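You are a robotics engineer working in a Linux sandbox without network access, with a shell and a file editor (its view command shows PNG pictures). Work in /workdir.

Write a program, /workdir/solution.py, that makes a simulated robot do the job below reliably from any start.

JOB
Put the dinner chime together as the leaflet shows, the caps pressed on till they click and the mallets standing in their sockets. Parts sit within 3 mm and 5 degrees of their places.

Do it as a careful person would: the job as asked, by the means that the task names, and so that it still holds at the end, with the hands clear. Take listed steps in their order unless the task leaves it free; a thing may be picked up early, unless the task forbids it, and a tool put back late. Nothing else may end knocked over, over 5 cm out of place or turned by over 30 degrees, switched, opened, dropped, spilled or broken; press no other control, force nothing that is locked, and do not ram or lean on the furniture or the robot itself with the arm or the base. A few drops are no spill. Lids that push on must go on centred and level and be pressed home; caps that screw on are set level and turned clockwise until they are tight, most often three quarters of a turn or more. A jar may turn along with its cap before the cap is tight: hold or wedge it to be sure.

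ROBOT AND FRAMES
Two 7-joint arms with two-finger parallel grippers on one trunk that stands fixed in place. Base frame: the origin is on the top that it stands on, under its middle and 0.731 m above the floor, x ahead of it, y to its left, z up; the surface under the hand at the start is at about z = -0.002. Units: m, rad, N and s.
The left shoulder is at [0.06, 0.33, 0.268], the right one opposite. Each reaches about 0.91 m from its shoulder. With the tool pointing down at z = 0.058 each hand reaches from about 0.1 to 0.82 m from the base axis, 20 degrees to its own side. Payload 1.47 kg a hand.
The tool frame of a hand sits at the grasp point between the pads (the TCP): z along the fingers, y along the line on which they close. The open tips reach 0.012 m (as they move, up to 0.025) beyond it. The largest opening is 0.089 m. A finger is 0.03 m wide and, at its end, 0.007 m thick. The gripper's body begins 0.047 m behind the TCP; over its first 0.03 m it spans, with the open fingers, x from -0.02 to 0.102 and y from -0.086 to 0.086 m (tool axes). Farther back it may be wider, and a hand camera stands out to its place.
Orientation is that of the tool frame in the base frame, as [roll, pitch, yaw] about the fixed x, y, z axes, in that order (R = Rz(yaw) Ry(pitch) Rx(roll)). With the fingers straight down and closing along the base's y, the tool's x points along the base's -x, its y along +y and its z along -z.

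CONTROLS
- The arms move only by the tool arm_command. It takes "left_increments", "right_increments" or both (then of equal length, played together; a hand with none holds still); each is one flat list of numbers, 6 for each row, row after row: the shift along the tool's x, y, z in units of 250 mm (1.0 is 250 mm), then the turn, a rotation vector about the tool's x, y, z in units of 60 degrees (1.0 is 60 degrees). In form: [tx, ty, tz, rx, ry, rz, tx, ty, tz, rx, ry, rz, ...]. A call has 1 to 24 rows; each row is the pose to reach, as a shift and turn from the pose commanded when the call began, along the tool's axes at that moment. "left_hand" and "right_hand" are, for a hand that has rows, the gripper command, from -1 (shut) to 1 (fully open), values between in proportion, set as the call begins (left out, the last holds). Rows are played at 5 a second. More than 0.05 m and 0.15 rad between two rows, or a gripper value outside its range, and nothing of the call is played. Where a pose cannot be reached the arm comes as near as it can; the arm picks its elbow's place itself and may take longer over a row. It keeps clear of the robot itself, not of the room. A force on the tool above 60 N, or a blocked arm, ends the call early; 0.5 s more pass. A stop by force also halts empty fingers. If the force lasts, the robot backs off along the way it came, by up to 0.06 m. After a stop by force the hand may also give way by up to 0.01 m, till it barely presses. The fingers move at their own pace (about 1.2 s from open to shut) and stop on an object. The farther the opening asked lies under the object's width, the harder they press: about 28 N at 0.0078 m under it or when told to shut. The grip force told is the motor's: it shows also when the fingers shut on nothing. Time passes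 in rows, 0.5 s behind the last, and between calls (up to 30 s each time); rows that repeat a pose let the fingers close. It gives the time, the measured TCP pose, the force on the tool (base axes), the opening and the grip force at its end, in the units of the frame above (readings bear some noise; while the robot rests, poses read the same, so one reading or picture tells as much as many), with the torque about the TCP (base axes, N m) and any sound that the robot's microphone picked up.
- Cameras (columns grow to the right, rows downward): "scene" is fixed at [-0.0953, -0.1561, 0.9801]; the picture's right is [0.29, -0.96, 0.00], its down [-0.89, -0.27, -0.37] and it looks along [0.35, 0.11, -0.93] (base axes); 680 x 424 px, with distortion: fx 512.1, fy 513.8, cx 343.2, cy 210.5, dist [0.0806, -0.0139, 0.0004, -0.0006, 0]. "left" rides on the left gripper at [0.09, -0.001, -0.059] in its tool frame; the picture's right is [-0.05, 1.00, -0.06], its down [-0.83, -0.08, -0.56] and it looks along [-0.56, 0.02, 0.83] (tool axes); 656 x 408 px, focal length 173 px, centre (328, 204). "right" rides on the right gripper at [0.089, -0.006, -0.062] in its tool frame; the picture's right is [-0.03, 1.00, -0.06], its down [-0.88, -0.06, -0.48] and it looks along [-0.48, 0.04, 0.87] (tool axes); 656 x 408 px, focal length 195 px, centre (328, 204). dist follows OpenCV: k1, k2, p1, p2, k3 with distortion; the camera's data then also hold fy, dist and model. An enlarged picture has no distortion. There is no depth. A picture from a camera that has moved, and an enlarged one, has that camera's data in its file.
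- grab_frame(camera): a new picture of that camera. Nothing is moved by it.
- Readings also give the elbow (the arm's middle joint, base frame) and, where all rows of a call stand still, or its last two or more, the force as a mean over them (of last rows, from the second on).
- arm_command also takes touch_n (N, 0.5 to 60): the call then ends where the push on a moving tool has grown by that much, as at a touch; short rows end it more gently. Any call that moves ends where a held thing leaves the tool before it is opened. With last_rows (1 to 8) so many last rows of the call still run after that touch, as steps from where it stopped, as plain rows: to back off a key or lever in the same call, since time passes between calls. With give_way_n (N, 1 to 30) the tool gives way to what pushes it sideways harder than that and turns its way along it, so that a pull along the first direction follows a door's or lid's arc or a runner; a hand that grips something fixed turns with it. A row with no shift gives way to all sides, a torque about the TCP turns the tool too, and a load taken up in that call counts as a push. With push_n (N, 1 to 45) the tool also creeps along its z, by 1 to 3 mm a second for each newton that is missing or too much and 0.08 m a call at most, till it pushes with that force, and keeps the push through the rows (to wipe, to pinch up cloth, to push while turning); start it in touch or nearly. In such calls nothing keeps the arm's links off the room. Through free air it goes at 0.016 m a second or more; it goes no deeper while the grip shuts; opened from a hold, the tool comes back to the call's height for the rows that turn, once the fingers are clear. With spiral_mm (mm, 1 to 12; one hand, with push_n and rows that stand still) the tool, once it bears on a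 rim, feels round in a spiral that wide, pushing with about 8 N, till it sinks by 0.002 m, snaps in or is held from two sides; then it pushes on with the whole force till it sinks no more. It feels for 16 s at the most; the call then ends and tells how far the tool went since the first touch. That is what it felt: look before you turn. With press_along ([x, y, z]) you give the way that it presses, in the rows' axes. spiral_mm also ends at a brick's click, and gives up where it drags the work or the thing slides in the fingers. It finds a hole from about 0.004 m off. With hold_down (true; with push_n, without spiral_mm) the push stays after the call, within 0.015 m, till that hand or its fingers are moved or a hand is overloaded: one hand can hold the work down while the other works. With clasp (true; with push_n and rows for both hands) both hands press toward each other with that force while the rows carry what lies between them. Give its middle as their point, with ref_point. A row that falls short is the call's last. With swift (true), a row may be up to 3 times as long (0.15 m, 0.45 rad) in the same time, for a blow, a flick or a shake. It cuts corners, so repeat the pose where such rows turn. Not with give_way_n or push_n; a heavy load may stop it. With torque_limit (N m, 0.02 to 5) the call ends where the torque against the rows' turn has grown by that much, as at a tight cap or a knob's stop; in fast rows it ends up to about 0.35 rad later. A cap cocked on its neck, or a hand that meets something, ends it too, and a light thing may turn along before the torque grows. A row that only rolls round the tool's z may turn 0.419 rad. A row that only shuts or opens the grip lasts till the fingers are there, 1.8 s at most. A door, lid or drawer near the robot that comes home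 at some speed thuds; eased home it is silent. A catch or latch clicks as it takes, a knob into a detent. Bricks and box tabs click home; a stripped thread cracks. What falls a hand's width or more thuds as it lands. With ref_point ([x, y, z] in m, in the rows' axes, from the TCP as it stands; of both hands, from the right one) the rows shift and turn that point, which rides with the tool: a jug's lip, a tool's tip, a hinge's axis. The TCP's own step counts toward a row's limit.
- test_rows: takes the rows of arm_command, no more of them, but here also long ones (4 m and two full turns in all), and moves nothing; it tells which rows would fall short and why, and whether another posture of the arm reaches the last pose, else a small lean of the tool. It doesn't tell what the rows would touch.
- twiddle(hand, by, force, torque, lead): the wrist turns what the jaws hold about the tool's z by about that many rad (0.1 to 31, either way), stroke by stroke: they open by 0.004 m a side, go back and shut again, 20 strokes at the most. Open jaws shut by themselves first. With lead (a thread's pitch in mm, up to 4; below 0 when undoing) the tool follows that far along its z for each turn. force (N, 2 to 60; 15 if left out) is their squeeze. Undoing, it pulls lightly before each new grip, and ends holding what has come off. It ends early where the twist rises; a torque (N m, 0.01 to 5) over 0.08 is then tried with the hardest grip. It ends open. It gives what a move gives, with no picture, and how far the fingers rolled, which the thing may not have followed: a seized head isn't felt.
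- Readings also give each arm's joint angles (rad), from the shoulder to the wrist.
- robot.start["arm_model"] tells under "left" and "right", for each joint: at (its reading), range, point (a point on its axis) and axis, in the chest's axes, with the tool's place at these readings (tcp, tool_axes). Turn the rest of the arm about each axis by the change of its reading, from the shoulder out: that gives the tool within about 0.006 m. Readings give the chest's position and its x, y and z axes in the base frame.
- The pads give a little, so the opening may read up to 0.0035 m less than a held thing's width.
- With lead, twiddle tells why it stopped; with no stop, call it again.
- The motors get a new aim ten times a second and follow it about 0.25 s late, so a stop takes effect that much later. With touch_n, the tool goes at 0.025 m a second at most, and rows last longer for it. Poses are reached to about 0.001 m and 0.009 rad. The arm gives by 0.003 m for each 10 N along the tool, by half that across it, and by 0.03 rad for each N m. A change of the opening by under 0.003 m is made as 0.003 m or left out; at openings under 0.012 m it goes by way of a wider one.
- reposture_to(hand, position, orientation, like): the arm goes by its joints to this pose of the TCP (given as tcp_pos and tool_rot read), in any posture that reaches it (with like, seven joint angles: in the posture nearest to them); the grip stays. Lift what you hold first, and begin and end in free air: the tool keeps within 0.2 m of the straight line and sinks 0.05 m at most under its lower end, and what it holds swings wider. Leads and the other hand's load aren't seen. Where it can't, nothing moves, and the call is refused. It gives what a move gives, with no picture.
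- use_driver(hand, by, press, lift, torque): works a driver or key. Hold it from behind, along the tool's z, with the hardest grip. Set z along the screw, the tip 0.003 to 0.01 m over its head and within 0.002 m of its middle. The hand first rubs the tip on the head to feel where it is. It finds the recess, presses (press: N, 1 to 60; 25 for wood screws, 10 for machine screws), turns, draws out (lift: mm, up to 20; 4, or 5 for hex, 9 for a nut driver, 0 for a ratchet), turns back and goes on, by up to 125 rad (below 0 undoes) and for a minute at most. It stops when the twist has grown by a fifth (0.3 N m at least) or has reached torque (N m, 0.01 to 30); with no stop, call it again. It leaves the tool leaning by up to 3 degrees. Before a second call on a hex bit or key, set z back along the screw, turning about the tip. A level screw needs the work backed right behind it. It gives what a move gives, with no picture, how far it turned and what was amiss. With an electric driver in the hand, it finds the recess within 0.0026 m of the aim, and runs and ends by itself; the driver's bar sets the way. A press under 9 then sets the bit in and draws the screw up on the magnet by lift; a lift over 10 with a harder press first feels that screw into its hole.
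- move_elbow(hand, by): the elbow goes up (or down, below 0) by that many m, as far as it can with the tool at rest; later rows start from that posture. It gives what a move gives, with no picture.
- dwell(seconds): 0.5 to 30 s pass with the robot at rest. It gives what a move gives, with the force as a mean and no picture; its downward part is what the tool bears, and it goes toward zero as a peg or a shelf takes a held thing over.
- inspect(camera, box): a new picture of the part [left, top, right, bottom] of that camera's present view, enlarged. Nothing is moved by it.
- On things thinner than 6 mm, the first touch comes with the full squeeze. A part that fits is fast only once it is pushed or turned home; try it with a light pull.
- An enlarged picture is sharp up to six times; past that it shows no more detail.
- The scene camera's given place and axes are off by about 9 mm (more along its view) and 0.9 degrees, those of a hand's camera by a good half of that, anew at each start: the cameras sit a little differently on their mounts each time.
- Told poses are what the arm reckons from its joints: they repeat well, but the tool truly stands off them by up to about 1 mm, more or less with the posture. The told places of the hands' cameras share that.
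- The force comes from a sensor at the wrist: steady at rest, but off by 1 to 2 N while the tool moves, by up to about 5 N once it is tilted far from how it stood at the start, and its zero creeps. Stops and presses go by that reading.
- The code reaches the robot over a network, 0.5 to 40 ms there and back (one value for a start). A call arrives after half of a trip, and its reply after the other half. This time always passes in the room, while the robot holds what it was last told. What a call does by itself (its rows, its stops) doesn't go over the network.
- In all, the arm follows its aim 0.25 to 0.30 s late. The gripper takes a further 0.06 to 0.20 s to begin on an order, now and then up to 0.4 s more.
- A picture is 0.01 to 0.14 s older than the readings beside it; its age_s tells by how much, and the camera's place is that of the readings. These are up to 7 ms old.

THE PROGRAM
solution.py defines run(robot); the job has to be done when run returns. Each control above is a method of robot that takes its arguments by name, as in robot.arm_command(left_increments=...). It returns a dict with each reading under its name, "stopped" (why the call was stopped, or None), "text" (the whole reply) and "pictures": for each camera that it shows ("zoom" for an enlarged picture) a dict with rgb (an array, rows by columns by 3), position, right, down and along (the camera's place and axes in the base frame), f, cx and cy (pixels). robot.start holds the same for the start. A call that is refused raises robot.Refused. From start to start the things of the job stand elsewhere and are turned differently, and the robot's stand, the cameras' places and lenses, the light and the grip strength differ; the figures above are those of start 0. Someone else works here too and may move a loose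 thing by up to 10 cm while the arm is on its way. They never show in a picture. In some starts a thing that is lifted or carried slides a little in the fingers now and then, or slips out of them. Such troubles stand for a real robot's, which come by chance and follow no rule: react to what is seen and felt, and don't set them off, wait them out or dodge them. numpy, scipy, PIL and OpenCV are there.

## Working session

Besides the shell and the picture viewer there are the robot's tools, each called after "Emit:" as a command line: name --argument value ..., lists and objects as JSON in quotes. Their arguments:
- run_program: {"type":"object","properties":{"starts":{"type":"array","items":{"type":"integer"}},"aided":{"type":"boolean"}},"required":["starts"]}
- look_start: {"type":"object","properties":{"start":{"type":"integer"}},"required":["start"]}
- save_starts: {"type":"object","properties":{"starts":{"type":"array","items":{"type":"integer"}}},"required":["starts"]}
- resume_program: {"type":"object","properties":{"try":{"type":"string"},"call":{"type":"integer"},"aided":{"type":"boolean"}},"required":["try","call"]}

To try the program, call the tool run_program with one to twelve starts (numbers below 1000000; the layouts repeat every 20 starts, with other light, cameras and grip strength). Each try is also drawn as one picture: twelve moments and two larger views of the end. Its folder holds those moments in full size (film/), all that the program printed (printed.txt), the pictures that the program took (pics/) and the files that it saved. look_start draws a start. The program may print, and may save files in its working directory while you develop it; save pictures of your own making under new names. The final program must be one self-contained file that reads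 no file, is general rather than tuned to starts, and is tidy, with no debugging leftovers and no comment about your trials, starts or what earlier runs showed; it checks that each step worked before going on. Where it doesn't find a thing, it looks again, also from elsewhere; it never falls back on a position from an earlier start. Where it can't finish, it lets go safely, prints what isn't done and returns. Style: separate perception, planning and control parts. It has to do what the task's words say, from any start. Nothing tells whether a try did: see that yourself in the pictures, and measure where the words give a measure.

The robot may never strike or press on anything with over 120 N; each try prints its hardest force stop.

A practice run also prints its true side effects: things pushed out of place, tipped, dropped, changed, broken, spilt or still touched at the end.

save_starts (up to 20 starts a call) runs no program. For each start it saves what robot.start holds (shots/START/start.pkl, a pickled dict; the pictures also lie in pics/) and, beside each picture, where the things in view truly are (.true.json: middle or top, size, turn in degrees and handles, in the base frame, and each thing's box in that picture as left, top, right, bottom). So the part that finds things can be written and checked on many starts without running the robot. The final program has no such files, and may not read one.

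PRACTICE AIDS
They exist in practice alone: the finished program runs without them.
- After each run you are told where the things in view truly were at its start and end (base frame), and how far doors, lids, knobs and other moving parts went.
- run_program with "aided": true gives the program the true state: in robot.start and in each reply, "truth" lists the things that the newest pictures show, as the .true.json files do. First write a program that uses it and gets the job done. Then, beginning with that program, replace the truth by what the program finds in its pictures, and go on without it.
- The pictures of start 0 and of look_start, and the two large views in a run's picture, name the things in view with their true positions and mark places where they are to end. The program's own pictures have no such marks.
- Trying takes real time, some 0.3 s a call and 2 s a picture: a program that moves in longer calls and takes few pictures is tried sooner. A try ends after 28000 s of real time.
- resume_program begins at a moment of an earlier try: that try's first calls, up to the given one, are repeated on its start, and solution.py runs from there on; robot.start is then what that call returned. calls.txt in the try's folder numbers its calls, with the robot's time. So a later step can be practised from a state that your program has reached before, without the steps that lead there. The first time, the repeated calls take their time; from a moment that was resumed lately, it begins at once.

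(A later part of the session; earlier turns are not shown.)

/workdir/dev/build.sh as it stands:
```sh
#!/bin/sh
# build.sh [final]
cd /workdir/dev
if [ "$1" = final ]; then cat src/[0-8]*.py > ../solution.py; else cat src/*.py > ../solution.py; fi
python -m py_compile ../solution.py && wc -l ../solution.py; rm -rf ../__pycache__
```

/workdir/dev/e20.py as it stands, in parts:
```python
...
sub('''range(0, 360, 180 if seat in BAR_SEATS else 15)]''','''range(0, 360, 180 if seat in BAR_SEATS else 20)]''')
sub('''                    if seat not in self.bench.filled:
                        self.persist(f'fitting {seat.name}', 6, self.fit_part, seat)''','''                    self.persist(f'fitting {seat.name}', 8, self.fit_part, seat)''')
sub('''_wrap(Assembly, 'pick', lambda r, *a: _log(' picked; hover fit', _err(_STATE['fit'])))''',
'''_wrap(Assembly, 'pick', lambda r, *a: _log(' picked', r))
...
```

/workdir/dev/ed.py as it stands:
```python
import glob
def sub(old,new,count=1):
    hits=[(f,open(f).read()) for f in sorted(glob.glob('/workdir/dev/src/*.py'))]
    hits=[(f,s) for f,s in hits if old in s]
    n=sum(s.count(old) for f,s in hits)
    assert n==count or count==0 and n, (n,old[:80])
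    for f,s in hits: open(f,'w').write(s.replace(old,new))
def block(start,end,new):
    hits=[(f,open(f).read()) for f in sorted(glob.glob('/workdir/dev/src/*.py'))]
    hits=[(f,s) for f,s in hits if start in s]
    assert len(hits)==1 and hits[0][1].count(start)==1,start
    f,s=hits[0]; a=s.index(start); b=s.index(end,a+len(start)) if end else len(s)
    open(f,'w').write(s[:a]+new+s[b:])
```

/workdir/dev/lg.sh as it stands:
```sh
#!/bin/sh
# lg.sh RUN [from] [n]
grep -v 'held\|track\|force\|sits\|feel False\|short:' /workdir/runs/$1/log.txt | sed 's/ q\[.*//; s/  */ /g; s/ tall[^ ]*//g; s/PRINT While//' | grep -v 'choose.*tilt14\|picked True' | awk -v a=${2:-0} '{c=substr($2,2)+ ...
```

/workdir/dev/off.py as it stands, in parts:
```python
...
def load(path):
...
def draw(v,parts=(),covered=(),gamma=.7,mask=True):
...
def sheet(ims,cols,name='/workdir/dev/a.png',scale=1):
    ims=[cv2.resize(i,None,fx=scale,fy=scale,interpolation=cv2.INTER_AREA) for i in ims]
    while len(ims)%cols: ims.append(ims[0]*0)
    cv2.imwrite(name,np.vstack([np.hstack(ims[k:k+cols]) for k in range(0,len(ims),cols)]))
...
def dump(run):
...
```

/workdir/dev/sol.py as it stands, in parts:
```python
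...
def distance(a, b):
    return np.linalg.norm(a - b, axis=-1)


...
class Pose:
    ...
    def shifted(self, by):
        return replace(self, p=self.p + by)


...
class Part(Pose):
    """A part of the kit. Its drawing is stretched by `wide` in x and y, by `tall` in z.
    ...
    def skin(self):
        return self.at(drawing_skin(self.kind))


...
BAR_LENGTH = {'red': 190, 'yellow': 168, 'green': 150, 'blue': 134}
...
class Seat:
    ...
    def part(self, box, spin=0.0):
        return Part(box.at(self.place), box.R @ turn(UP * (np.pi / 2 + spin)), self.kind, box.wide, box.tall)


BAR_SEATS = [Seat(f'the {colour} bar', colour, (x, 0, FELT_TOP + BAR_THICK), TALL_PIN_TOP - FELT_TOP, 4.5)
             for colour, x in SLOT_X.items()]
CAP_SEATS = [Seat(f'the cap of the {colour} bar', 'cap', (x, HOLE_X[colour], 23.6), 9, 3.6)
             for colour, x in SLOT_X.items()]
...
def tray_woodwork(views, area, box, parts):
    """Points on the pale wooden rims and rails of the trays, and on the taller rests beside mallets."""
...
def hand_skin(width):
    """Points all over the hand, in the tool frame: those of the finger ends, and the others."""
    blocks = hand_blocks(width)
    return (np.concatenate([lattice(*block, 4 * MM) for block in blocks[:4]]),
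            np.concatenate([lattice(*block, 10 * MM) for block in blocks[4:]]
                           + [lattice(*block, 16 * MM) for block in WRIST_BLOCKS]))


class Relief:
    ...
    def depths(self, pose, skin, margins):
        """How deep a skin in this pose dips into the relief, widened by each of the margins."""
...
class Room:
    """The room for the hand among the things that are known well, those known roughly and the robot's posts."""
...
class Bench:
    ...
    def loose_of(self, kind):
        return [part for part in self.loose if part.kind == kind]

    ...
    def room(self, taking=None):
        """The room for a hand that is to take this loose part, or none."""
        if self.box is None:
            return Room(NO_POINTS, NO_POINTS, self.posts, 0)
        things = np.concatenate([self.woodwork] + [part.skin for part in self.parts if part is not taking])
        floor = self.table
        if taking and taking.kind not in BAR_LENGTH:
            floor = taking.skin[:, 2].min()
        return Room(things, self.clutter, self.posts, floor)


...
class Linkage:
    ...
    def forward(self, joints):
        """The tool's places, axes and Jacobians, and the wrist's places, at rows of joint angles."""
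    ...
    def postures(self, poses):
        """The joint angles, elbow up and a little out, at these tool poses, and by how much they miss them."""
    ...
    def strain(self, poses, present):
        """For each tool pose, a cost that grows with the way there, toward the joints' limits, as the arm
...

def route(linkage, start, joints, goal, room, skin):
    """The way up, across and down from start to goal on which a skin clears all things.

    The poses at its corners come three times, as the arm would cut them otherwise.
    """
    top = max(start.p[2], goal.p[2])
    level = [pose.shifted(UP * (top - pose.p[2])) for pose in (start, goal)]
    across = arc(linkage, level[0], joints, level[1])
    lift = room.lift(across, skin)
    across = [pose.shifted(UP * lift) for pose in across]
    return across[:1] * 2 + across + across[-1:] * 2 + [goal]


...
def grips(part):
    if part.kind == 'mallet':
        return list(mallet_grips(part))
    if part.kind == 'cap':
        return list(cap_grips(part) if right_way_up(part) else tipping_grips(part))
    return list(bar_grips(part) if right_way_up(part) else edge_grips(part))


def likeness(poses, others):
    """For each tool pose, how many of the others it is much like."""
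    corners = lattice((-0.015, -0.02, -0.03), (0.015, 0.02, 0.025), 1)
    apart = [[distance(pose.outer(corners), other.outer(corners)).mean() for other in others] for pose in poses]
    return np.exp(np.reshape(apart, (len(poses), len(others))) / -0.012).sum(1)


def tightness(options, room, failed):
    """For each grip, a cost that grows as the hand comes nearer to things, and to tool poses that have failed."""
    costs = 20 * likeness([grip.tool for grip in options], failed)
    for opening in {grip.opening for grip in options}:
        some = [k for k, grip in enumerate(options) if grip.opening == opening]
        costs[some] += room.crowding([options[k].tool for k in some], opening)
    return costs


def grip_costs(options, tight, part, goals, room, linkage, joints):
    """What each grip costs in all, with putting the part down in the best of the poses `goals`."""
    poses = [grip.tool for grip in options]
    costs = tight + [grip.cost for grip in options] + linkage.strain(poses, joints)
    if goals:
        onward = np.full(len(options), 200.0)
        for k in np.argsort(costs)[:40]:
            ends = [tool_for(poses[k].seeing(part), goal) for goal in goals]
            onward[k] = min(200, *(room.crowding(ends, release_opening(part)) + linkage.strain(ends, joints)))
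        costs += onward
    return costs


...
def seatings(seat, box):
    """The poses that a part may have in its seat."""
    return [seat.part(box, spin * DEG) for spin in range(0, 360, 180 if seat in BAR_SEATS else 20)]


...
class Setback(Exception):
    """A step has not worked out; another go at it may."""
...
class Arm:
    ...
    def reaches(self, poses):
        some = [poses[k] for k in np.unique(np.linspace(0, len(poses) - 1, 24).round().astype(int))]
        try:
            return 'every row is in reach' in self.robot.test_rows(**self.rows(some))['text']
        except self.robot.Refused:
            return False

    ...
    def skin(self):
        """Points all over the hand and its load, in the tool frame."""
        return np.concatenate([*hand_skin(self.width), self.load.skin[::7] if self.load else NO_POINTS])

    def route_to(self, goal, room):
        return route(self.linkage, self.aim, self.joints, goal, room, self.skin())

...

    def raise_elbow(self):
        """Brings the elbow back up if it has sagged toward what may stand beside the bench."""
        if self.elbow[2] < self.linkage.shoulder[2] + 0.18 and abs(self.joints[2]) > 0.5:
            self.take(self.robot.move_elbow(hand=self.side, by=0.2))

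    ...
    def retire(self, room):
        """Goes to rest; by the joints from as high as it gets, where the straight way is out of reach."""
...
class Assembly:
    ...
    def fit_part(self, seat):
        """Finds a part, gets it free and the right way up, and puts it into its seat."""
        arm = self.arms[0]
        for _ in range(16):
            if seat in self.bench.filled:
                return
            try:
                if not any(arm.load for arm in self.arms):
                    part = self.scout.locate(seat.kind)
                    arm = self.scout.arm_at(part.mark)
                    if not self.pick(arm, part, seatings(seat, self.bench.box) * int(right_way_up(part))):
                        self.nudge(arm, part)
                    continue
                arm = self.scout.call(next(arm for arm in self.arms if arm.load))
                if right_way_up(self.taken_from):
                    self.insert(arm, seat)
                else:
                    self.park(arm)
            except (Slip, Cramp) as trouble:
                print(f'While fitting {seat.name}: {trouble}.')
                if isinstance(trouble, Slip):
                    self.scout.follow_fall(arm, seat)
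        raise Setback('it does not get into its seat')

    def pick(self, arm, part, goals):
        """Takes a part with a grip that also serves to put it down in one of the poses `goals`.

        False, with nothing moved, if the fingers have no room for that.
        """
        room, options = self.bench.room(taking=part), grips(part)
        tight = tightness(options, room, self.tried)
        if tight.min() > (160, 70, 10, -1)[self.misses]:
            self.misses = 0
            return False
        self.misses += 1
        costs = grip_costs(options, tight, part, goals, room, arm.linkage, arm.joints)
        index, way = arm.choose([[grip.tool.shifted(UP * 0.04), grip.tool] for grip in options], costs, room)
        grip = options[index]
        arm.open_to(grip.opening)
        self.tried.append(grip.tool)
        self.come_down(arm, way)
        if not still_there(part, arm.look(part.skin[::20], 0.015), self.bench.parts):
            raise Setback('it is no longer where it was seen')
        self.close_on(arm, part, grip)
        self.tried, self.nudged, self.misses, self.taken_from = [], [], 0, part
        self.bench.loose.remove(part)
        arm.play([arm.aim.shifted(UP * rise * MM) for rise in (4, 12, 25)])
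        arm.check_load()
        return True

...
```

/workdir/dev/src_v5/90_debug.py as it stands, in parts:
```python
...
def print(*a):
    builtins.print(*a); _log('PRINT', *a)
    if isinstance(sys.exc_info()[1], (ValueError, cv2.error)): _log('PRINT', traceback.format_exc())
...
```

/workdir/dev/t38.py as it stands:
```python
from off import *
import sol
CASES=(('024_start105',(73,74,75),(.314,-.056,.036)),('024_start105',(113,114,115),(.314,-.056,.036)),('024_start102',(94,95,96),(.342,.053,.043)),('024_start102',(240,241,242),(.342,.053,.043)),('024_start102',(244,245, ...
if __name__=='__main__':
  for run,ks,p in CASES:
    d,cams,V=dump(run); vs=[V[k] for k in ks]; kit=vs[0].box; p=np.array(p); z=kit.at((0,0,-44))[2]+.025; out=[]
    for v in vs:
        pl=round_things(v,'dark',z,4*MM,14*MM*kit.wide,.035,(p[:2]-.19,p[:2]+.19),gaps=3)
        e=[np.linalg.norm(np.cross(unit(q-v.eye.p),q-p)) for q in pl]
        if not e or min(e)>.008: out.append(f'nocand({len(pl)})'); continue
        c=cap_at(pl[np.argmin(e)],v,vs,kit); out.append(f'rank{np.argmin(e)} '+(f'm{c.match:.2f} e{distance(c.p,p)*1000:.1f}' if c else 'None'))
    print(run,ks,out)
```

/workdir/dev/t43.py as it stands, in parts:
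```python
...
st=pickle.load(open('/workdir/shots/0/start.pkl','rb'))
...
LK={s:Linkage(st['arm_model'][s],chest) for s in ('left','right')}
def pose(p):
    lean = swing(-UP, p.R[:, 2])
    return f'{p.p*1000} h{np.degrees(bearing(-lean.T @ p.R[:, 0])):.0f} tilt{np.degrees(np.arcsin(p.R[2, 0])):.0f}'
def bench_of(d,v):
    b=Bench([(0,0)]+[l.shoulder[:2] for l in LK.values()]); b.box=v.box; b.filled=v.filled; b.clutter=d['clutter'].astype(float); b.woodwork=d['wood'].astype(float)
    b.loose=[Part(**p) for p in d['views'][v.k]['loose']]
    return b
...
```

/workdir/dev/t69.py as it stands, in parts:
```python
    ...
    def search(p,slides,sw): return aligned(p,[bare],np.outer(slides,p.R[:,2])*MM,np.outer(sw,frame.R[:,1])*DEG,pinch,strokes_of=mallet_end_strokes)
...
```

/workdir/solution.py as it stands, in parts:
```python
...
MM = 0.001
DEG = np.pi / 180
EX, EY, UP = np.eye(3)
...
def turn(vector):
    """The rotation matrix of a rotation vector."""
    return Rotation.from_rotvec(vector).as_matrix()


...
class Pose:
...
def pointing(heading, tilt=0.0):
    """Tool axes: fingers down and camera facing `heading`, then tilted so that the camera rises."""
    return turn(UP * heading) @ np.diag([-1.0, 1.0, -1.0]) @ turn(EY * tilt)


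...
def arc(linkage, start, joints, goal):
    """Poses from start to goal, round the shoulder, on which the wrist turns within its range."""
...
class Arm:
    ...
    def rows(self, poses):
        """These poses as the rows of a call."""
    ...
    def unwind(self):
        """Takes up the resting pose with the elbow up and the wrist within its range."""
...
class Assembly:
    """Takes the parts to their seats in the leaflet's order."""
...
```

```bash
cd /workdir/dev && cat > t72.py <<'E'
from t43 import *
d,cams,V=dump('049_start235'); v=V[124]; b=bench_of(d,v); lk=LK['right']; kit=v.box
print('shoulder',lk.shoulder*1000, 'range',np.array(st['arm_model']['right']['range']).round(2).tolist())
c=Part(np.array([.1465,-.290,.004]),np.eye(3),'cap',kit.wide,kit.tall); b.loose=[p for p in b.loose if distance(p.p,c.p)>.02]+[c]; room=b.room(c)
o=grips(c); ti=tightness(o,room,[]); J=d['views'][124]['joints']
co=grip_costs(o,ti,c,seatings(CAP_SEATS[2],kit),room,lk,J); q,miss=lk.postures([g.tool for g in o]); sn=lk.strain([g.tool for g in o],J)
w=lk.forward(q)[3]; seen=set()
for n,k in enumerate(np.argsort(co)[:160]):
    key=pose(o[k].tool).split(']')[1]
    if key in seen: continue
    seen.add(key)
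    print(n,f'{co[k]:.0f} t{ti[k]:.0f} s{sn[k]:.0f}',pose(o[k].tool),q[k],f'wrist r{distance(w[k][:2],lk.shoulder[:2])*1000:.0f}')
E
python t72.py | head -40
```

```text
shoulder [  60.  -330.   267.7] range [[-3.05, 3.05], [-2.02, 2.06], [-3.05, 3.05], [-0.05, 3.16], [-3.05, 3.05], [-1.66, 3.11], [-3.05, 3.05]]
0 32 t11 s12 [ 149.9 -288.1   28.3] h-150 tilt-28 [ 1.  -0.5 -0.7  3.1 -0.4  1.   0.3] wrist r152
1 33 t11 s14 [ 150.2 -289.    28.3] h-165 tilt-28 [ 0.9 -0.5 -0.7  3.1 -0.4  1.   0.3] wrist r150
8 41 t11 s19 [ 150.4 -290.    28.3] h180 tilt-28 [ 0.7 -0.5 -0.7  3.1 -0.3  1.   0.4] wrist r145
11 48 t12 s9 [ 152.8 -296.3   31.9] h-45 tilt42 [ 0.3 -0.3 -0.7  3.   0.1  1.  -2.8] wrist r167
15 58 t20 s23 [ 146.5 -284.7   27.8] h90 tilt42 [ 1.7 -0.2 -0.7  3.  -0.5  1.1  3.1] wrist r176
16 59 t23 s27 [ 147.5 -286.3   28.3] h-105 tilt-28 [ 1.4 -0.6 -0.7  3.1 -0.7  1.1  0. ] wrist r137
19 63 t40 s8 [ 151.1 -292.6   27.8] h-30 tilt42 [ 0.5 -0.2 -0.7  3.   0.1  1.  -2.9] wrist r180
20 64 t40 s10 [ 151.6 -291.4   27.8] h-15 tilt42 [ 0.7 -0.2 -0.7  3.   0.1  1.  -2.9] wrist r194
26 68 t40 s13 [ 151.6 -288.6   27.8] h15 tilt42 [ 1.  -0.1 -0.7  2.9 -0.   1.  -3.1] wrist r208
29 69 t40 s15 [ 151.1 -287.4   27.8] h30 tilt42 [ 1.2 -0.1 -0.7  2.9 -0.1  1.1 -3.1] wrist r209
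35 75 t40 s11 [ 155.5 -290.    31.9] h0 tilt42 [ 0.8 -0.1 -0.7  2.9  0.   1.1 -3. ] wrist r207
40 276 t4 s65 [ 161.9 -281.1   27.8] h-150 tilt-15 [ 0.8 -0.8 -0.7  3.2 -0.6  1.   0.3] wrist r112
41 277 t40 s25 [ 149.1 -294.6   27.8] h-60 tilt42 [ 0.1 -0.4 -0.7  3.1  0.2  0.9 -2.7] wrist r143
46 281 t40 s29 [ 145.1 -284.9   27.8] h105 tilt42 [ 1.9 -0.3 -0.7  3.1 -0.6  1.1  3.1] wrist r159
48 282 t7 s67 [ 163.7 -285.4   27.8] h-165 tilt-15 [ 0.7 -0.8 -0.7  3.2 -0.6  1.   0.4] wrist r110
51 284 t40 s23 [ 148.8 -281.4   31.9] h75 tilt42 [ 1.6 -0.2 -0.7  3.  -0.4  1.1  3.1] wrist r193
53 285 t40 s24 [ 151.  -282.2   31.9] h60 tilt42 [ 1.5 -0.2 -0.7  2.9 -0.3  1.1  3.1] wrist r203
55 286 t11 s68 [ 159.1 -277.4   27.8] h-135 tilt-15 [ 0.9 -0.8 -0.7  3.2 -0.7  1.   0.2] wrist r110
63 290 t40 s43 [ 146.5 -286.1   28.3] h-90 tilt-28 [ 1.5 -0.7 -0.7  3.2 -0.8  1.1 -0. ] wrist r125
70 296 t7 s73 [ 165.3 -290.    31.8] h180 tilt-15 [ 0.6 -0.9 -0.7  3.2 -0.6  1.   0.6] wrist r107
73 298 t70 s16 [ 150.2 -286.3   27.8] h45 tilt42 [ 1.3 -0.1 -0.7  2.9 -0.2  1.1 -3.1] wrist r206
74 299 t39 s45 [ 143.9 -285.4   27.8] h120 tilt42 [ 2.  -0.4 -0.7  3.1 -0.8  1.1  3.1] wrist r140
76 300 t15 s77 [ 155.4 -274.6   27.8] h-120 tilt-15 [ 1.  -0.9 -0.7  3.3 -0.7  1.1  0.1] wrist r105
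89 320 t19 s93 [ 163.7 -294.6   27.8] h165 tilt-15 [ 0.4 -0.9 -0.7  3.3 -0.6  1.   0.7] wrist r99
90 320 t40 s71 [ 145.5 -286.3   28.3] h-75 tilt-28 [ 1.5 -0.8 -0.7  3.2 -0.9  1.2 -0.1] wrist r109
97 326 t23 s96 [ 151.1 -272.8   27.8] h-105 tilt-15 [ 1.1 -1.  -0.7  3.3 -0.8  1.1 -0.1] wrist r97
112 339 t119 s14 [ 149.2 -287.3   28.3] h-135 tilt-28 [ 1.1 -0.5 -0.7  3.1 -0.5  1.   0.2] wrist r151
116 347 t119 s18 [ 148.4 -286.6   28.3] h-120 tilt-28 [ 1.3 -0.5 -0.7  3.1 -0.6  1.   0.1] wrist r145
125 366 t131 s28 [ 150.2 -291.    28.3] h165 tilt-28 [ 0.6 -0.6 -0.7  3.1 -0.3  1.   0.5] wrist r136
132 375 t39 s128 [ 146.5 -272.2   27.8] h-90 tilt-15 [ 1.1 -1.1 -0.7  3.3 -0.9  1.2 -0.2] wrist r85
136 382 t131 s45 [ 149.9 -291.9   28.3] h150 tilt-28 [ 0.4 -0.6 -0.7  3.2 -0.3  0.9  0.6] wrist r124
137 385 t89 s71 [ 140.2 -283.7   31.9] h135 tilt42 [ 2.2 -0.6 -0.7  3.2 -0.8  1.2  3.1] wrist r121
139 387 t39 s140 [ 146.5 -272.2   27.8] h90 tilt15 [ 1.1 -1.1 -0.7  3.3 -0.9  1.2  2.9] wrist r85
145 397 t69 s120 [ 161.9 -298.9   27.8] h150 tilt-15 [ 0.3 -1.  -0.7  3.3 -0.5  1.   0.8] wrist r88
146 399 t89 s106 [ 147.5 -289.4   27.8] h30 tilt15 [ 0.7 -1.  -0.7  3.3 -0.7  1.1 -2.8] wrist r95
147 400 t89 s107 [ 147.7 -289.7   27.8] h15 tilt15 [ 0.6 -1.  -0.7  3.3 -0.6  1.1 -2.7] wrist r94
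158 409 t89 s117 [ 147.7 -290.    27.8] h0 tilt15 [ 0.5 -1.  -0.7  3.3 -0.6  1.1 -2.6] wrist r90
```

```bash
cd /workdir/dev && cat src/[0-8]*.py > ../solution.py && cat >> ../solution.py <<'E'


def run(robot):
    import re
    job = Assembly(robot)
    for arm in sorted(job.arms, key=lambda arm: -arm.aim.p[1] * arm.outward):
        arm.unwind()
    left, right = job.arms
    out = open('probe.txt', 'w')
    foot = right.linkage.shoulder * (1, 1, 0)
    def limit(arm, foot, az, z, h, tilt):
        R = pointing(h * DEG, tilt * DEG); way = turn(UP * az * DEG)[:, 0]
        radii = np.arange(150, 70, -5)
        first = Pose(foot + way * 0.22 + UP * z * MM, R)
        a = arc(arm.linkage, arm.aim, arm.joints, first)
        a = [a[k] for k in np.linspace(0, len(a) - 1, 8).round().astype(int)]
        poses = a + [Pose(foot + way * r * MM + UP * z * MM, R) for r in radii]
        try: text = robot.test_rows(**arm.rows(poses))['text']
        except robot.Refused as e: return 'ref'
        m = re.search(r'\(row (\d+): ([^;]*);', text)
        if not m: return '<75'
        k = int(m[1]) - 9
        why = m[2]
        why = 'B' if "robot's body" in why else 'S' if 'itself' in why else 'O' if 'other' in why else 'J' if 'joint' in why else why[:25]
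        return f'{radii[k] if k >= 0 else "far"}{why}'
    for arm in (right, left):
        for az in (0, 25, 50, 75):
            for z in (28, 40, 60):
                row = [f'h{dh}t{t}:' + limit(arm, foot, az, z, az + dh, t) for dh, t in ((180, 0), (180, -15), (180, -28), (180, -42), (90, 0), (-90, 0), (-45, 42), (45, 42))]
                print(arm.side, az, z, *row, file=out, flush=True)
    for az in (-60, -30, 0):
        for z in (28, 60):
            row = [f'h{dh}t{t}:' + limit(right, np.zeros(3), az, z, az + dh, t) for dh, t in ((180, 0), (180, -15), (180, -28), (90, 0))]
            print('trunk', az, z, *row, file=out, flush=True)
E
```

```text
(no output)
```

Emit:
run_program --starts '[235]' --aided true

```text
start 235: the program ran to its end; ended at 7 s after 218 calls; force stops 0; side effects: none; picture: runs/050_start235/film.png
truly, at the start (base frame, m): chime box middle [0.287, -0.051, 0.029], turned -79.0 degrees; red spot tone bar middle [0.256, 0.187, 0.014], turned -89.0 degrees; yellow spot tone bar middle [0.253, 0.289, 0.014], turned 95.0 degrees; green spot tone bar middle [0.26, 0.14, 0.014], turned -83.0 degrees; blue spot tone bar middle [0.255, 0.24, 0.014], turned 96.0 degrees; chime mallet middle [0.298, -0.335, 0.016], turned -84.0 degrees; chime mallet middle [0.303, -0.386, 0.016], turned -84.0 degrees; bar cap middle [0.207, -0.211, 0.004], turned -96.0 degrees; bar cap middle [0.315, -0.192, 0.004], turned 3.0 degrees; bar cap middle [0.147, -0.29, 0.004], turned 96.0 degrees; bar cap middle [0.355, -0.266, 0.01], turned -113.0 degrees; leaflet middle [0.505, 0.007, 0.126], turned -84.0 degrees; mallet tray middle [0.304, -0.335, 0.007], turned -84.0 degrees; bar tray middle [0.254, 0.211, 0.004], turned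 -85.0 degrees; yellow t-shirt middle [0.441, -0.546, 0.031], its own corners (two of the hem, then the upper outer ends) [[0.431, -0.472, 0.002], [0.444, -0.539, 0.002], [0.352, -0.6, 0.002], [0.51, -0.488, 0.002]], the middle of its top edge [0.426, -0.626, 0.006], 20% lying open; clothes basket middle [0.432, -0.544, 0.034], turned -175.0 degrees
truly, at the end (base frame, m): chime box middle [0.287, -0.051, 0.029], turned -79.0 degrees; red spot tone bar middle [0.256, 0.187, 0.014], turned -89.0 degrees; yellow spot tone bar middle [0.253, 0.289, 0.014], turned 95.0 degrees; green spot tone bar middle [0.26, 0.14, 0.014], turned -83.0 degrees; blue spot tone bar middle [0.255, 0.24, 0.014], turned 96.0 degrees; chime mallet middle [0.298, -0.335, 0.016], turned -84.0 degrees; chime mallet middle [0.303, -0.386, 0.016], turned -84.0 degrees; bar cap middle [0.207, -0.211, 0.004], turned -96.0 degrees; bar cap middle [0.315, -0.192, 0.004], turned 3.0 degrees; bar cap middle [0.147, -0.29, 0.004], turned 96.0 degrees; bar cap middle [0.355, -0.266, 0.01], turned -113.0 degrees; mallet tray middle [0.304, -0.335, 0.007], turned -84.0 degrees; yellow t-shirt middle [0.441, -0.546, 0.031], its own corners (two of the hem, then the upper outer ends) [[0.431, -0.472, 0.002], [0.444, -0.539, 0.002], [0.352, -0.6, 0.002], [0.51, -0.488, 0.002]], the middle of its top edge [0.426, -0.626, 0.006], 20% lying open; clothes basket middle [0.432, -0.544, 0.034], turned -175.0 degrees; bar tray middle [0.254, 0.211, 0.004], turned -85.0 degrees
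```

```bash
cd /workdir/dev && ./build.sh final; cat $(ls -d ../runs/*_start235 | tail -1)/probe.txt
```

```text
2197 ../solution.py
right 0 28 h180t0:150B h180t-15:105B h180t-28:80B h180t-42:80B h90t0:150B h-90t0:150J h-45t42:125B h45t42:125B
right 0 40 h180t0:150J h180t-15:100B h180t-28:85B h180t-42:85B h90t0:150J h-90t0:150J h-45t42:125B h45t42:125B
right 0 60 h180t0:150J h180t-15:100B h180t-28:85B h180t-42:85B h90t0:150J h-90t0:150J h-45t42:125B h45t42:125B
right 25 28 h180t0:150B h180t-15:100J h180t-28:80B h180t-42:85B h90t0:150B h-90t0:150J h-45t42:125B h45t42:115B
right 25 40 h180t0:150J h180t-15:100B h180t-28:85B h180t-42:85B h90t0:150J h-90t0:150J h-45t42:125B h45t42:120B
right 25 60 h180t0:150J h180t-15:95B h180t-28:85B h180t-42:85B h90t0:150J h-90t0:150J h-45t42:125B h45t42:120B
right 50 28 h180t0:150B h180t-15:100J h180t-28:80B h180t-42:80B h90t0:150B h-90t0:150B h-45t42:120B h45t42:110B
right 50 40 h180t0:150J h180t-15:95J h180t-28:85B h180t-42:85B h90t0:150J h-90t0:150J h-45t42:120B h45t42:110B
right 50 60 h180t0:150J h180t-15:95B h180t-28:85B h180t-42:85B h90t0:150J h-90t0:150J h-45t42:120B h45t42:110B
right 75 28 h180t0:150B h180t-15:100J h180t-28:75B h180t-42:75B h90t0:150B h-90t0:150B h-45t42:115B h45t42:150B
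right 75 40 h180t0:150J h180t-15:95J h180t-28:80B h180t-42:80B h90t0:150J h-90t0:150J h-45t42:115B h45t42:150B
right 75 60 h180t0:150J h180t-15:90B h180t-28:80B h180t-42:80B h90t0:150J h-90t0:150J h-45t42:115B h45t42:105B
left 0 28 h180t0:125B h180t-15:100O h180t-28:farthe arm is stretched h180t-42:farthe arm is stretched h90t0:150O h-90t0:150B h-45t42:farthe arm is stretched h45t42:125B
left 0 40 h180t0:125B h180t-15:100B h180t-28:farthe arm is stretched h180t-42:farthe arm is stretched h90t0:150B h-90t0:150B h-45t42:farthe arm is stretched h45t42:125B
left 0 60 h180t0:125B h180t-15:100B h180t-28:farthe arm is stretched h180t-42:farthe arm is stretched h90t0:150O h-90t0:150B h-45t42:farthe arm is stretched h45t42:125B
left 25 28 h180t0:120B h180t-15:100B h180t-28:85B h180t-42:85B h90t0:150B h-90t0:150B h-45t42:125B h45t42:120B
left 25 40 h180t0:120B h180t-15:100B h180t-28:85B h180t-42:85B h90t0:150B h-90t0:150B h-45t42:125B h45t42:120B
left 25 60 h180t0:120B h180t-15:100B h180t-28:85B h180t-42:85B h90t0:150B h-90t0:150B h-45t42:125B h45t42:120B
left 50 28 h180t0:120B h180t-15:95B h180t-28:80B h180t-42:85B h90t0:150B h-90t0:150B h-45t42:120B h45t42:110B
left 50 40 h180t0:120B h180t-15:95B h180t-28:85B h180t-42:85B h90t0:150B h-90t0:150B h-45t42:125B h45t42:115B
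left 50 60 h180t0:120B h180t-15:95B h180t-28:85B h180t-42:85B h90t0:150B h-90t0:150B h-45t42:125B h45t42:115B
left 75 28 h180t0:115B h180t-15:90B h180t-28:75B h180t-42:80B h90t0:150B h-90t0:150B h-45t42:115B h45t42:150B
left 75 40 h180t0:115B h180t-15:90B h180t-28:80B h180t-42:80B h90t0:145B h-90t0:145B h-45t42:115B h45t42:150B
left 75 60 h180t0:115B h180t-15:90B h180t-28:80B h180t-42:80B h90t0:145B h-90t0:145B h-45t42:115B h45t42:105B
trunk -60 28 h180t0:farJ h180t-15:farJ h180t-28:farJ h90t0:farJ
trunk -60 60 h180t0:farJ h180t-15:farJ h180t-28:farJ h90t0:farJ
trunk -30 28 h180t0:<75 h180t-15:<75 h180t-28:<75 h90t0:115B
trunk -30 60 h180t0:<75 h180t-15:<75 h180t-28:<75 h90t0:95B
trunk 0 28 h180t0:<75 h180t-15:<75 h180t-28:<75 h90t0:110B
trunk 0 60 h180t0:<75 h180t-15:<75 h180t-28:<75 h90t0:95B
```

```bash
cd /workdir/dev && cat > e60.py <<'E'
from ed import *
block("    def route_to(self, goal, room):","    def raise_elbow",'''    def route_to(self, goal, room, height=np.inf):
        return route(self.linkage, self.aim, self.joints, goal, room, self.skin(), height)

    def cheapest(self, ways, costs, room, limit):
        """The index of the cheapest short way in reach, with the route to its start; None if it is over the limit."""
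        for _ in range(30):
            index = np.argmin(costs)
            if costs[index] > limit:
                break
            for height in (np.inf, 0.1):
                way_there = self.route_to(ways[index][0], room, height)
                if self.reaches(way_there + ways[index][1:]):
                    return index, way_there
            costs = costs + 300 * likeness([way[-1] for way in ways], ways[index][-1:]) ** 8
        return None

    def choose(self, ways, costs, room):
        """The cheapest way in reach. Where the present posture bars the good ones, the arm starts afresh from rest."""
        found = self.cheapest(ways, costs, room, min(*costs, 225) + 25)
        if not found and not self.resting:
            self.cramped = True
            self.retire(room)
        found = found or self.cheapest(ways, costs, room, 250)
        if not found:
            raise Setback(f'the {self.side} arm finds no pose in reach')
        return found

''')
sub('''def route(linkage, start, joints, goal, room, skin):
    """The way up, across and down from start to goal on which a skin clears all things.

    The poses at its corners come three times, as the arm would cut them otherwise.
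    """
    top = max(start.p[2], goal.p[2])
''','''def route(linkage, start, joints, goal, room, skin, height):
    """The way up, across and down from start to goal on which a skin clears all things.

    Between the heights of its ends, it crosses as near to `height` as it can.
    The poses at its corners come three times, as the arm would cut them otherwise.
    """
    top = np.median([start.p[2], goal.p[2], height])
''')
sub('''        onward = np.full(len(options), 200.0)
        for k in np.argsort(costs)[:40]:''','''        onward = np.full(len(options), np.nan)
        for k in np.argsort(costs)[:40]:''')
sub("        costs += onward\n","        costs += np.nan_to_num(onward, nan=np.nanmax(onward) + 20)\n")
sub("""        raise Setback('it does not get into its seat')
""","""        if seat not in self.bench.filled:
            raise Setback('it does not get into its seat')
""")
E
python e60.py; ./build.sh; grep 'SEATED the green bar' ../runs/049_start231/log.txt; ./lg.sh 049_start231 $(grep 'SEATED the green bar' ../runs/049_start231/log.txt | awk '{print substr($2,2)}') 48 150; grep '  force' ../runs/049_start231/log.txt | head -5
```

```text
2300 ../solution.py
 343.8 c203 v60 SEATED the green bar
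 c203 v60 SEATED the green bar
 c211 v63 examine blue m1.00 at[267.9 235.3 20.7] err[-0.1 -0.7 0. ] tilt0.4/0 dyaw-0.2
 c211 v63 tight 0.0
 c212 v63 choose left cost12.1 rank0 [281.7 237.1 40. ] h7 tilt-0 roll-0 top121
 c216 v64 hover True blue m0.96 at[267.7 235.4 20.7] err[-0.3 -0.7 0. ] tilt0.4/0 dyaw-0.2
 c221 v64 choose left cost2.7 rank0 [183.7 57.9 101.7] h69 tilt-0 roll-0 top103
 c222 v64 fitting the blue bar: it has slipped out of the fingers.
 c229 v67 ROUND [279.5 221.6 103.6] ['blue m1.00 at[254.1 300.2 12.7] err[ 0.1 -1.7 0.1] tilt0.9/0 dyaw-0.1']
 c237 v70 examine blue m0.93 at[254.1 300.7 12.8] err[ 0.1 -1.4 0.1] tilt0.4/0 dyaw-0.1
 c237 v70 tight 0.9
 c238 v70 choose left cost20.8 rank0 [259.9 284.1 30.2] h109 tilt-12 roll0 top113
 c243 v71 hover True blue m0.89 at[254.4 300.9 12.8] err[ 0.4 -1.2 0.1] tilt0.4/0 dyaw-0.1
 c244 v71 feel True of-40.0 z32.9 w34.8 F[-0.4 0. 0.7]
 c245 v71 fitting the blue bar: the fingers did not get round it.
 c253 v74 examine blue m0.94 at[254.2 300.7 12.4] err[ 0.2 -1.3 -0.3] tilt0.5/0 dyaw-0.1
 c253 v74 tight 1.3
 c254 v74 choose left cost27.7 rank0 [255.6 296.7 33. ] h109 tilt-12 roll0 top113
 c258 v75 hover True blue m0.89 at[254.2 301.3 12.4] err[ 0.2 -0.7 -0.3] tilt0.5/0 dyaw-0.1
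 c263 v75 choose left cost2.3 rank0 [174.9 34.7 102.5] h69 tilt-12 roll-0 top105
 c264 v75 fitting the blue bar: it has slipped out of the fingers.
 c272 v78 ROUND [264.4 262. 104.9] ['blue m1.00 at[253.1 301.8 12.9] err[ 0.1 -1.2 0.3] tilt0.2/0 dyaw-0.4']
 c279 v81 examine blue m0.94 at[253.1 302.2 12.5] err[ 0.1 -0.9 -0.2] tilt0.5/0 dyaw-0.4
 c279 v81 tight 1.0
 c280 v81 choose left cost20.4 rank0 [258.9 285.5 29.9] h109 tilt-12 roll0 top113
 c285 v82 hover True blue m0.89 at[253.4 302.6 12.5] err[ 0.4 -0.4 -0.2] tilt0.5/0 dyaw-0.4
 c287 v82 feel True of-40.0 z33.1 w34.8 F[-0.9 -0.1 1.8]
 c288 v82 fitting the blue bar: the fingers did not get round it.
 c296 v85 examine blue m0.95 at[253.3 302. 12.5] err[ 0.3 -1. -0.2] tilt0.4/0 dyaw-0.4
 c296 v85 tight 1.3
 c297 v85 choose left cost27.1 rank0 [255.2 296.8 33.3] h-71 tilt15 roll-0 top112
 c303 v86 hover True blue m0.95 at[252.6 302.3 12.5] err[-0.4 -0.7 -0.2] tilt0.4/0 dyaw-0.4
 c308 v86 choose left cost4.0 rank0 [183.8 58.1 102.2] h69 tilt15 roll-0 top114
 c319 v90 feel True of-27.9 z74.7 w29.9 F[-1.4 0.4 1.1]
 c321 v90 SEATED the blue bar
 c339 v96 examine cap m0.98 at[ 170.1 -150.8 6. ] err[ 1.1 -0.8 -1. ] tilt0.2/0
 c339 v96 tight 0.0
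 c340 v96 choose right cost6.5 rank0 [ 171.3 -150.5 29.8] h15 tilt15 roll0 top121
 c344 v97 hover True cap m0.88 at[ 170.3 -150.4 6. ] err[ 1.3 -0.4 -1. ] tilt0.2/0
 c349 v97 choose right cost1.2 rank0 [315.3 -62.8 113.4] h-15 tilt15 roll-0 top107
 c354 v99 feel True of-17.8 z86.0 w16.1 F[-0.2 -0.6 0.7]
 c356 v99 SEATED the cap of the red bar
 c357 v99 choose right cost0.8 rank0 [307.4 -59.5 93.9] h15 tilt0 roll0 top115
 c362 v100 feel True of-20.0 z93.5 w0.0 F[-0.5 -0.6 1. ]
 c365 v100 reply None {'heard': 'snap'}
 c376 v103 examine cap m0.96 at[ 370.2 -184.3 12.2] err[ 1.2 -0.3 -0.8] tilt0.4/0
 c376 v103 tight 0.6
 c377 v103 choose right cost8.2 rank0 [ 370.2 -184.3 33.5] h0 tilt0 roll0 top126
 c382 v104 hover True cap m0.92 at[ 370.9 -184.4 12.2] err[ 1.9 -0.4 -0.8] tilt0.4/0
 601.4 c365 v100    force [-2.3 -3.  11.7] [309.  -58.4  92. ]
 721.0 c438 v114    force [-0.3 -2.4  9.5] [215.2 -10.5  93.4]
 722.2 c439 v114    force [-1.3 -4.7 14.6] [215.3 -10.4  93.2]
 723.3 c440 v114    force [-2.4 -4.1 16.5] [215.1 -10.8  92.2]
 773.2 c474 v121    force [-1.8 -3.3 10.3] [167.4  11.9  93.1]
```

```bash
cd /workdir/dev && cat > t73.py <<'E'
import pickle,sys,glob,numpy as np
for path in sorted(glob.glob(f'/workdir/runs/{sys.argv[1]}/dump.pkl')):
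    d=pickle.load(open(path,'rb')); last={}
    for k,e in enumerate(d['views']):
        for t in e['truth'] or []:
            if t['name'] in ('bar tray','mallet tray','leaflet','clothes basket','chime box'):
                c=np.array(t['centre'])*1000
                if t['name'] in last and np.linalg.norm(c-last[t['name']][0])>2.9: print(path.split('/')[-2],t['name'],f"v{last[t['name']][1]}->v{k} c{e['call']}",c-last[t['name']][0])
                last[t['name']]=(c,k)
E
python t73.py '04[49]*'
```

```text
044_start205 leaflet v1->v2 c8 [  74. -824. -254.]
044_start205 leaflet v50->v51 c166 [-74. 824. -36.]
044_start205 leaflet v51->v52 c168 [  74. -824.   36.]
044_start207 bar tray v50->v51 c170 [-2. -6.  0.]
049_start231 bar tray v58->v59 c198 [ 0. -5.  0.]
049_start231 bar tray v64->v65 c225 [  0. -22.   0.]
049_start239 bar tray v58->v59 c193 [ 3. -4.  0.]
```

```bash
cd /workdir/dev && cat > t74.py <<'E'
from t43 import *
ims=[]
for run,ks in (('049_start231',(57,58,59,61,64,65)),('049_start239',(58,59)),('044_start207',(50,51))):
    d,cams,V=dump(run)
    for k in ks:
        v=V[k]; print(run[-3:],k,pose(v.tool),f'w{v.width*1000:.0f}',[(t['name'].split()[0],[round(x*1000) for x in t['centre']],t['yaw']) for t in v.truth if t['name'].split()[0] in ('green','blue') or t['name']=='bar tray'])
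        if k in (58,64,50): ims.append(draw(v,mask=False))
sheet([cv2.resize(i,(656,408)) for i in ims],2)
E
python t74.py; grep -E ' c(19[0-8]|21[6-9]|22[0-2]) ' ../runs/049_start231/log.txt | sed 's/  */ /g' | cut -c1-200
```

```text
231 57 [329.  429.7 136.9] h80 tilt0 w38 [('green', [252, 386, 17], 104.0), ('blue', [267, 242, 17], -83.0), ('bar', [259, 308, 7], -83.0)]
231 58 [256.  386.8  77.5] h-166 tilt-12 w42 [('green', [252, 386, 17], 104.0), ('blue', [267, 242, 17], -83.0), ('bar', [259, 308, 7], -83.0)]
231 59 [225.9  22.8 100.4] h69 tilt-12 w30 [('green', [227, 27, 80], -21.0), ('blue', [268, 236, 17], -83.0), ('bar', [259, 303, 7], -83.0)]
231 61 [265.  339.2 120.8] h60 tilt14 w38 [('green', [228, 28, 48], -21.0), ('blue', [268, 236, 17], -83.0), ('bar', [259, 303, 7], -83.0)]
231 64 [281.6 237.2  80.4] h7 tilt-0 w42 [('green', [228, 28, 48], -21.0), ('blue', [268, 236, 17], -83.0), ('bar', [259, 303, 7], -83.0)]
231 65 [333.5 331.9 237.4] h20 tilt14 w0 [('green', [228, 28, 48], -21.0), ('blue', [254, 302, 9], -161.0), ('bar', [259, 281, 7], -82.0)]
239 58 [396.6 314.5  67.4] h177 tilt0 w44 [('green', [396, 315, 11], 87.0), ('blue', [411, 252, 11], -94.0), ('bar', [411, 225, -2], -90.0)]
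239 59 [286.6 -60.8 103.9] h96 tilt0 w31 [('green', [287, -61, 86], 6.0), ('blue', [413, 249, 11], -93.0), ('bar', [414, 221, -2], -89.0)]
207 50 [267.1 368.8  70. ] h-176 tilt-12 w40 [('green', [271, 199, 10], 93.0), ('blue', [265, 302, 10], 93.0), ('bar', [267, 276, -1], -87.0)]
207 51 [189.3 -38.4 102.5] h138 tilt-12 w28 [('green', [269, 193, 10], 92.0), ('blue', [264, 295, 10], 92.0), ('bar', [265, 270, -1], -88.0)]
 320.2 c190 v58 hover True green m1.00 at[252.2 386.3 20.2] err[ 0.2 0.2 -0.5] tilt1.4/0 dyaw-0.3
 326.0 c192 v58 feel False of-40.0 z37.2 w42.4 F[-0.7 0.3 -0.2]
 329.3 c194 v58 picked True
 329.3 c195 v58 choose left cost4.7 rank0 [223.9 17.1 98.9] h69 tilt-12 roll-0 top101 q[-0.8 -0.5 0.7 3. 0.4 0.9 -0.4]
 336.3 c198 v59 held green m0.94 at[227.2 26. 83.6] err[ 0.3 -1. -0.1] tilt0.5/1 dyaw0.4 moved [ 0.4 -0.2 -0.7] [ 0.5 0.2 -0.1] w29.9/30.1
 363.5 c216 v64 hover True blue m0.96 at[267.7 235.4 20.7] err[-0.3 -0.7 0. ] tilt0.4/0 dyaw-0.2
 369.1 c218 v64 feel False of-40.0 z40.4 w42.4 F[-0.7 0. 0.5]
 372.4 c220 v64 picked True
 372.4 c221 v64 choose left cost2.7 rank0 [183.7 57.9 101.7] h69 tilt-0 roll-0 top103 q[ 0.2 -0.5 0.3 3. 0.2 0.6 -2.8]
 373.7 c222 v64 reply stopped in row 4 (left hand): the held thing left the tool; the commanded pose is now the measured one {}
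 373.7 c222 v64 PRINT While fitting the blue bar: it has slipped out of the fingers.
```

View /workdir/dev/a.png

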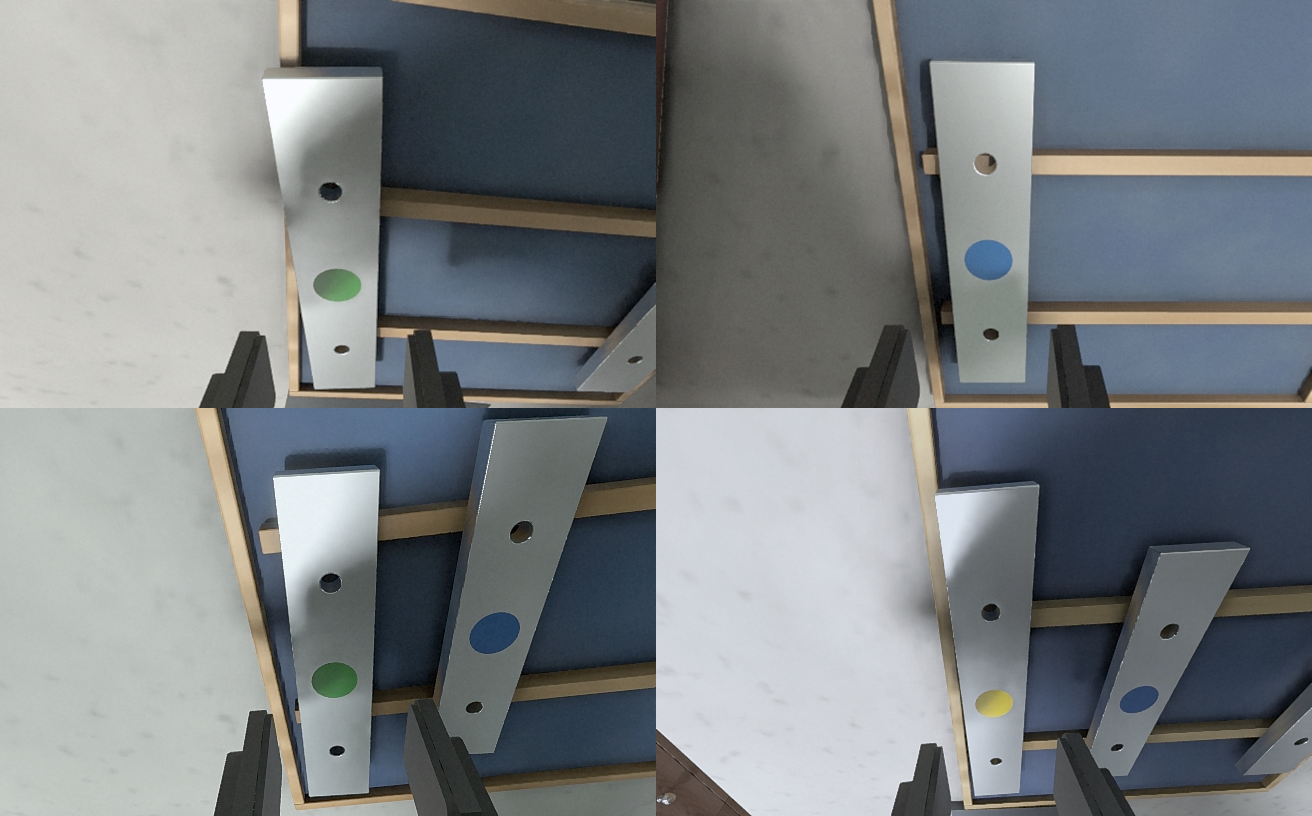

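```bash
cd /workdir/dev && cat > e61.py <<'E'
from ed import *
sub('''def tightness(options, room, failed):
    """For each grip, a cost that grows as the hand comes nearer to things, and to tool poses that have failed."""
    costs = 20 * likeness([grip.tool for grip in options], failed)
''','''def tightness(options, part, room, failed):
    """For each grip, a cost that grows as the hand comes nearer to things and to tool poses that have failed,
    and where the shutting fingers would take something else along."""
    shut_fingers = hand_skin(part.girth + 2 * MM)[0]
    costs = 20 * likeness([grip.tool for grip in options], failed)
    costs += [15 * (room.fine.depths(grip.tool, shut_fingers, [0])[0] > -0.5 * MM) for grip in options]
''')
sub("tightness(options, room, self.tried)","tightness(options, part, room, self.tried)")
sub('''        floor = self.table
        if taking and taking.kind not in BAR_LENGTH:
            floor = taking.skin[:, 2].min()
        return Room(things, self.clutter, self.posts, floor)
''','''        floor = taking.skin[:, 2].min() if taking else self.table
        lies_hollow = taking and taking.kind in BAR_LENGTH and floor > self.table + 8 * MM
        return Room(things, self.clutter, self.posts, self.table if lies_hollow else floor)
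''')
E
python e61.py; ./build.sh; cat > t75.py <<'E'
from t43 import *
for run,k,kind in (('049_start231',58,'green'),('049_start231',64,'blue'),('049_start231',71,'blue'),('049_start239',58,'green'),('044_start207',50,'yellow'),('049_start222',46,None),('049_start234',52,None)):
    d,cams,V=dump(run); v=V[k]; b=bench_of(d,v); lk=LK['left']
    if v.load: print(run,k,'load'); continue
    p=b.loose_of(kind)[0] if kind else min(b.loose,key=lambda p:distance(p.p,v.tool.p))
    pts=p.skin[::20]; area=np.array([pts.min(0)-.03,pts.max(0)+.03])[:,:2]
    b.woodwork=tray_woodwork([V[j] for j in (k-3,k-2,k-1)],area,b.box,b.loose+b.seated); room=b.room(p)
    o=grips(p); ti=tightness(o,p,room,[]); seat=[s for s in BAR_SEATS if s.kind==p.kind][0]
    co=grip_costs(o,ti,p,seatings(seat,b.box),room,lk,d['views'][k-1]['joints']); j=co.argmin()
    print(run,k,p.kind,f'bottom{(p.skin[:,2].min()-b.table)*1000:.1f}','was',pose(v.tool.shifted(-UP*.04)),'now',pose(o[j].tool),f'c{co[j]:.1f} t{ti[j]:.1f} w{o[j].opening*1000:.0f}')
E
python t75.py; grep -B8 -A8 'did not get round' ../runs/049_start228/log.txt | sed 's/  */ /g; s/ q\[.*//' | cut -c1-150
```

```text
2302 ../solution.py
049_start231 58 green bottom13.4 was [256.  386.8  37.5] h-166 tilt-12 now [255.7 386.7  37.6] h-166 tilt-12 c11.4 t0.0 w42
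049_start231 64 blue bottom13.9 was [281.6 237.2  40.4] h7 tilt-0 now [281.7 237.1  40. ] h7 tilt-0 c12.2 t0.0 w42
049_start231 71 blue bottom5.9 was [259.4 283.8  30.8] h109 tilt-12 now [255.6 296.7  33.4] h109 tilt-12 c21.8 t1.0 w35
049_start239 58 green bottom15.8 was [396.6 314.5  27.4] h177 tilt0 now [396.3 314.6  27.9] h176 tilt-0 c5.7 t0.0 w43
044_start207 50 yellow bottom13.0 was [267.1 368.8  30. ] h-176 tilt-12 now [267.3 368.5  30. ] h-176 tilt-12 c12.6 t0.0 w40
049_start222 46 yellow bottom11.8 was [337.3 342.2  82.6] h-100 tilt14 now [325.6 348.8  33.9] h-180 tilt-0 c16.4 t1.0 w40
049_start234 52 green bottom16.3 was [405.2 310.3  84.1] h-100 tilt14 now [403.8 314.4  36.4] h173 tilt-0 c6.9 t0.0 w42
 437.8 c272 v72 choose right cost1.0 rank0 [ 314.3 -264.3 135.2] h-80 tilt14 roll0 top135
 445.8 c278 v75 examine cap m0.87 at[ 354.2 -180.5 13.7] err[-0.8 0.5 0.7] tilt0.1/0
 445.8 c278 v75 tight 2.0
 445.8 c279 v75 choose right cost23.4 rank0 [ 354.2 -198.2 37.2] h-90 tilt15 roll0 top135
 458.4 c282 v75 feel False of-52.8 z77.0 w28.7 F[ 0.1 -0.9 -0.4]
 458.4 c283 v76 hover True cap m0.86 at[ 354.2 -180.7 13.7] err[-0.8 0.3 0.7] tilt0.1/0
 464.0 c285 v76 feel False of-40.0 z37.3 w28.7 F[ 0.4 -0.9 -0.3]
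 465.9 c286 v76 force [-1.9 -2.8 9.2] [ 355.7 -198.5 40.7]
 469.7 c288 v76 PRINT While fitting the cap of the yellow bar: the fingers did not get round it.
 469.7 c289 v76 choose right cost1.1 rank0 [ 313.8 -280. 136.6] h-60 tilt14 roll0 top137
 476.7 c295 v79 examine cap m0.97 at[ 325. -186.5 13.1] err[-0. 0.5 0.1] tilt0.1/0
 476.7 c295 v79 tight 0.3
 476.7 c296 v79 choose right cost19.5 rank0 [ 325. -186.5 38.6] h-105 tilt0 roll0 top137
 490.0 c299 v79 feel False of-51.2 z78.7 w20.7 F[ 0.2 -0.5 -0.3]
 490.0 c300 v80 hover True cap m0.93 at[ 325. -187.1 13.1] err[-0. -0.1 0.1] tilt0.1/0
 495.8 c302 v80 feel False of-40.0 z38.8 w20.7 F[ 0.6 -0.8 -0.5]
 499.3 c304 v80 picked True
```

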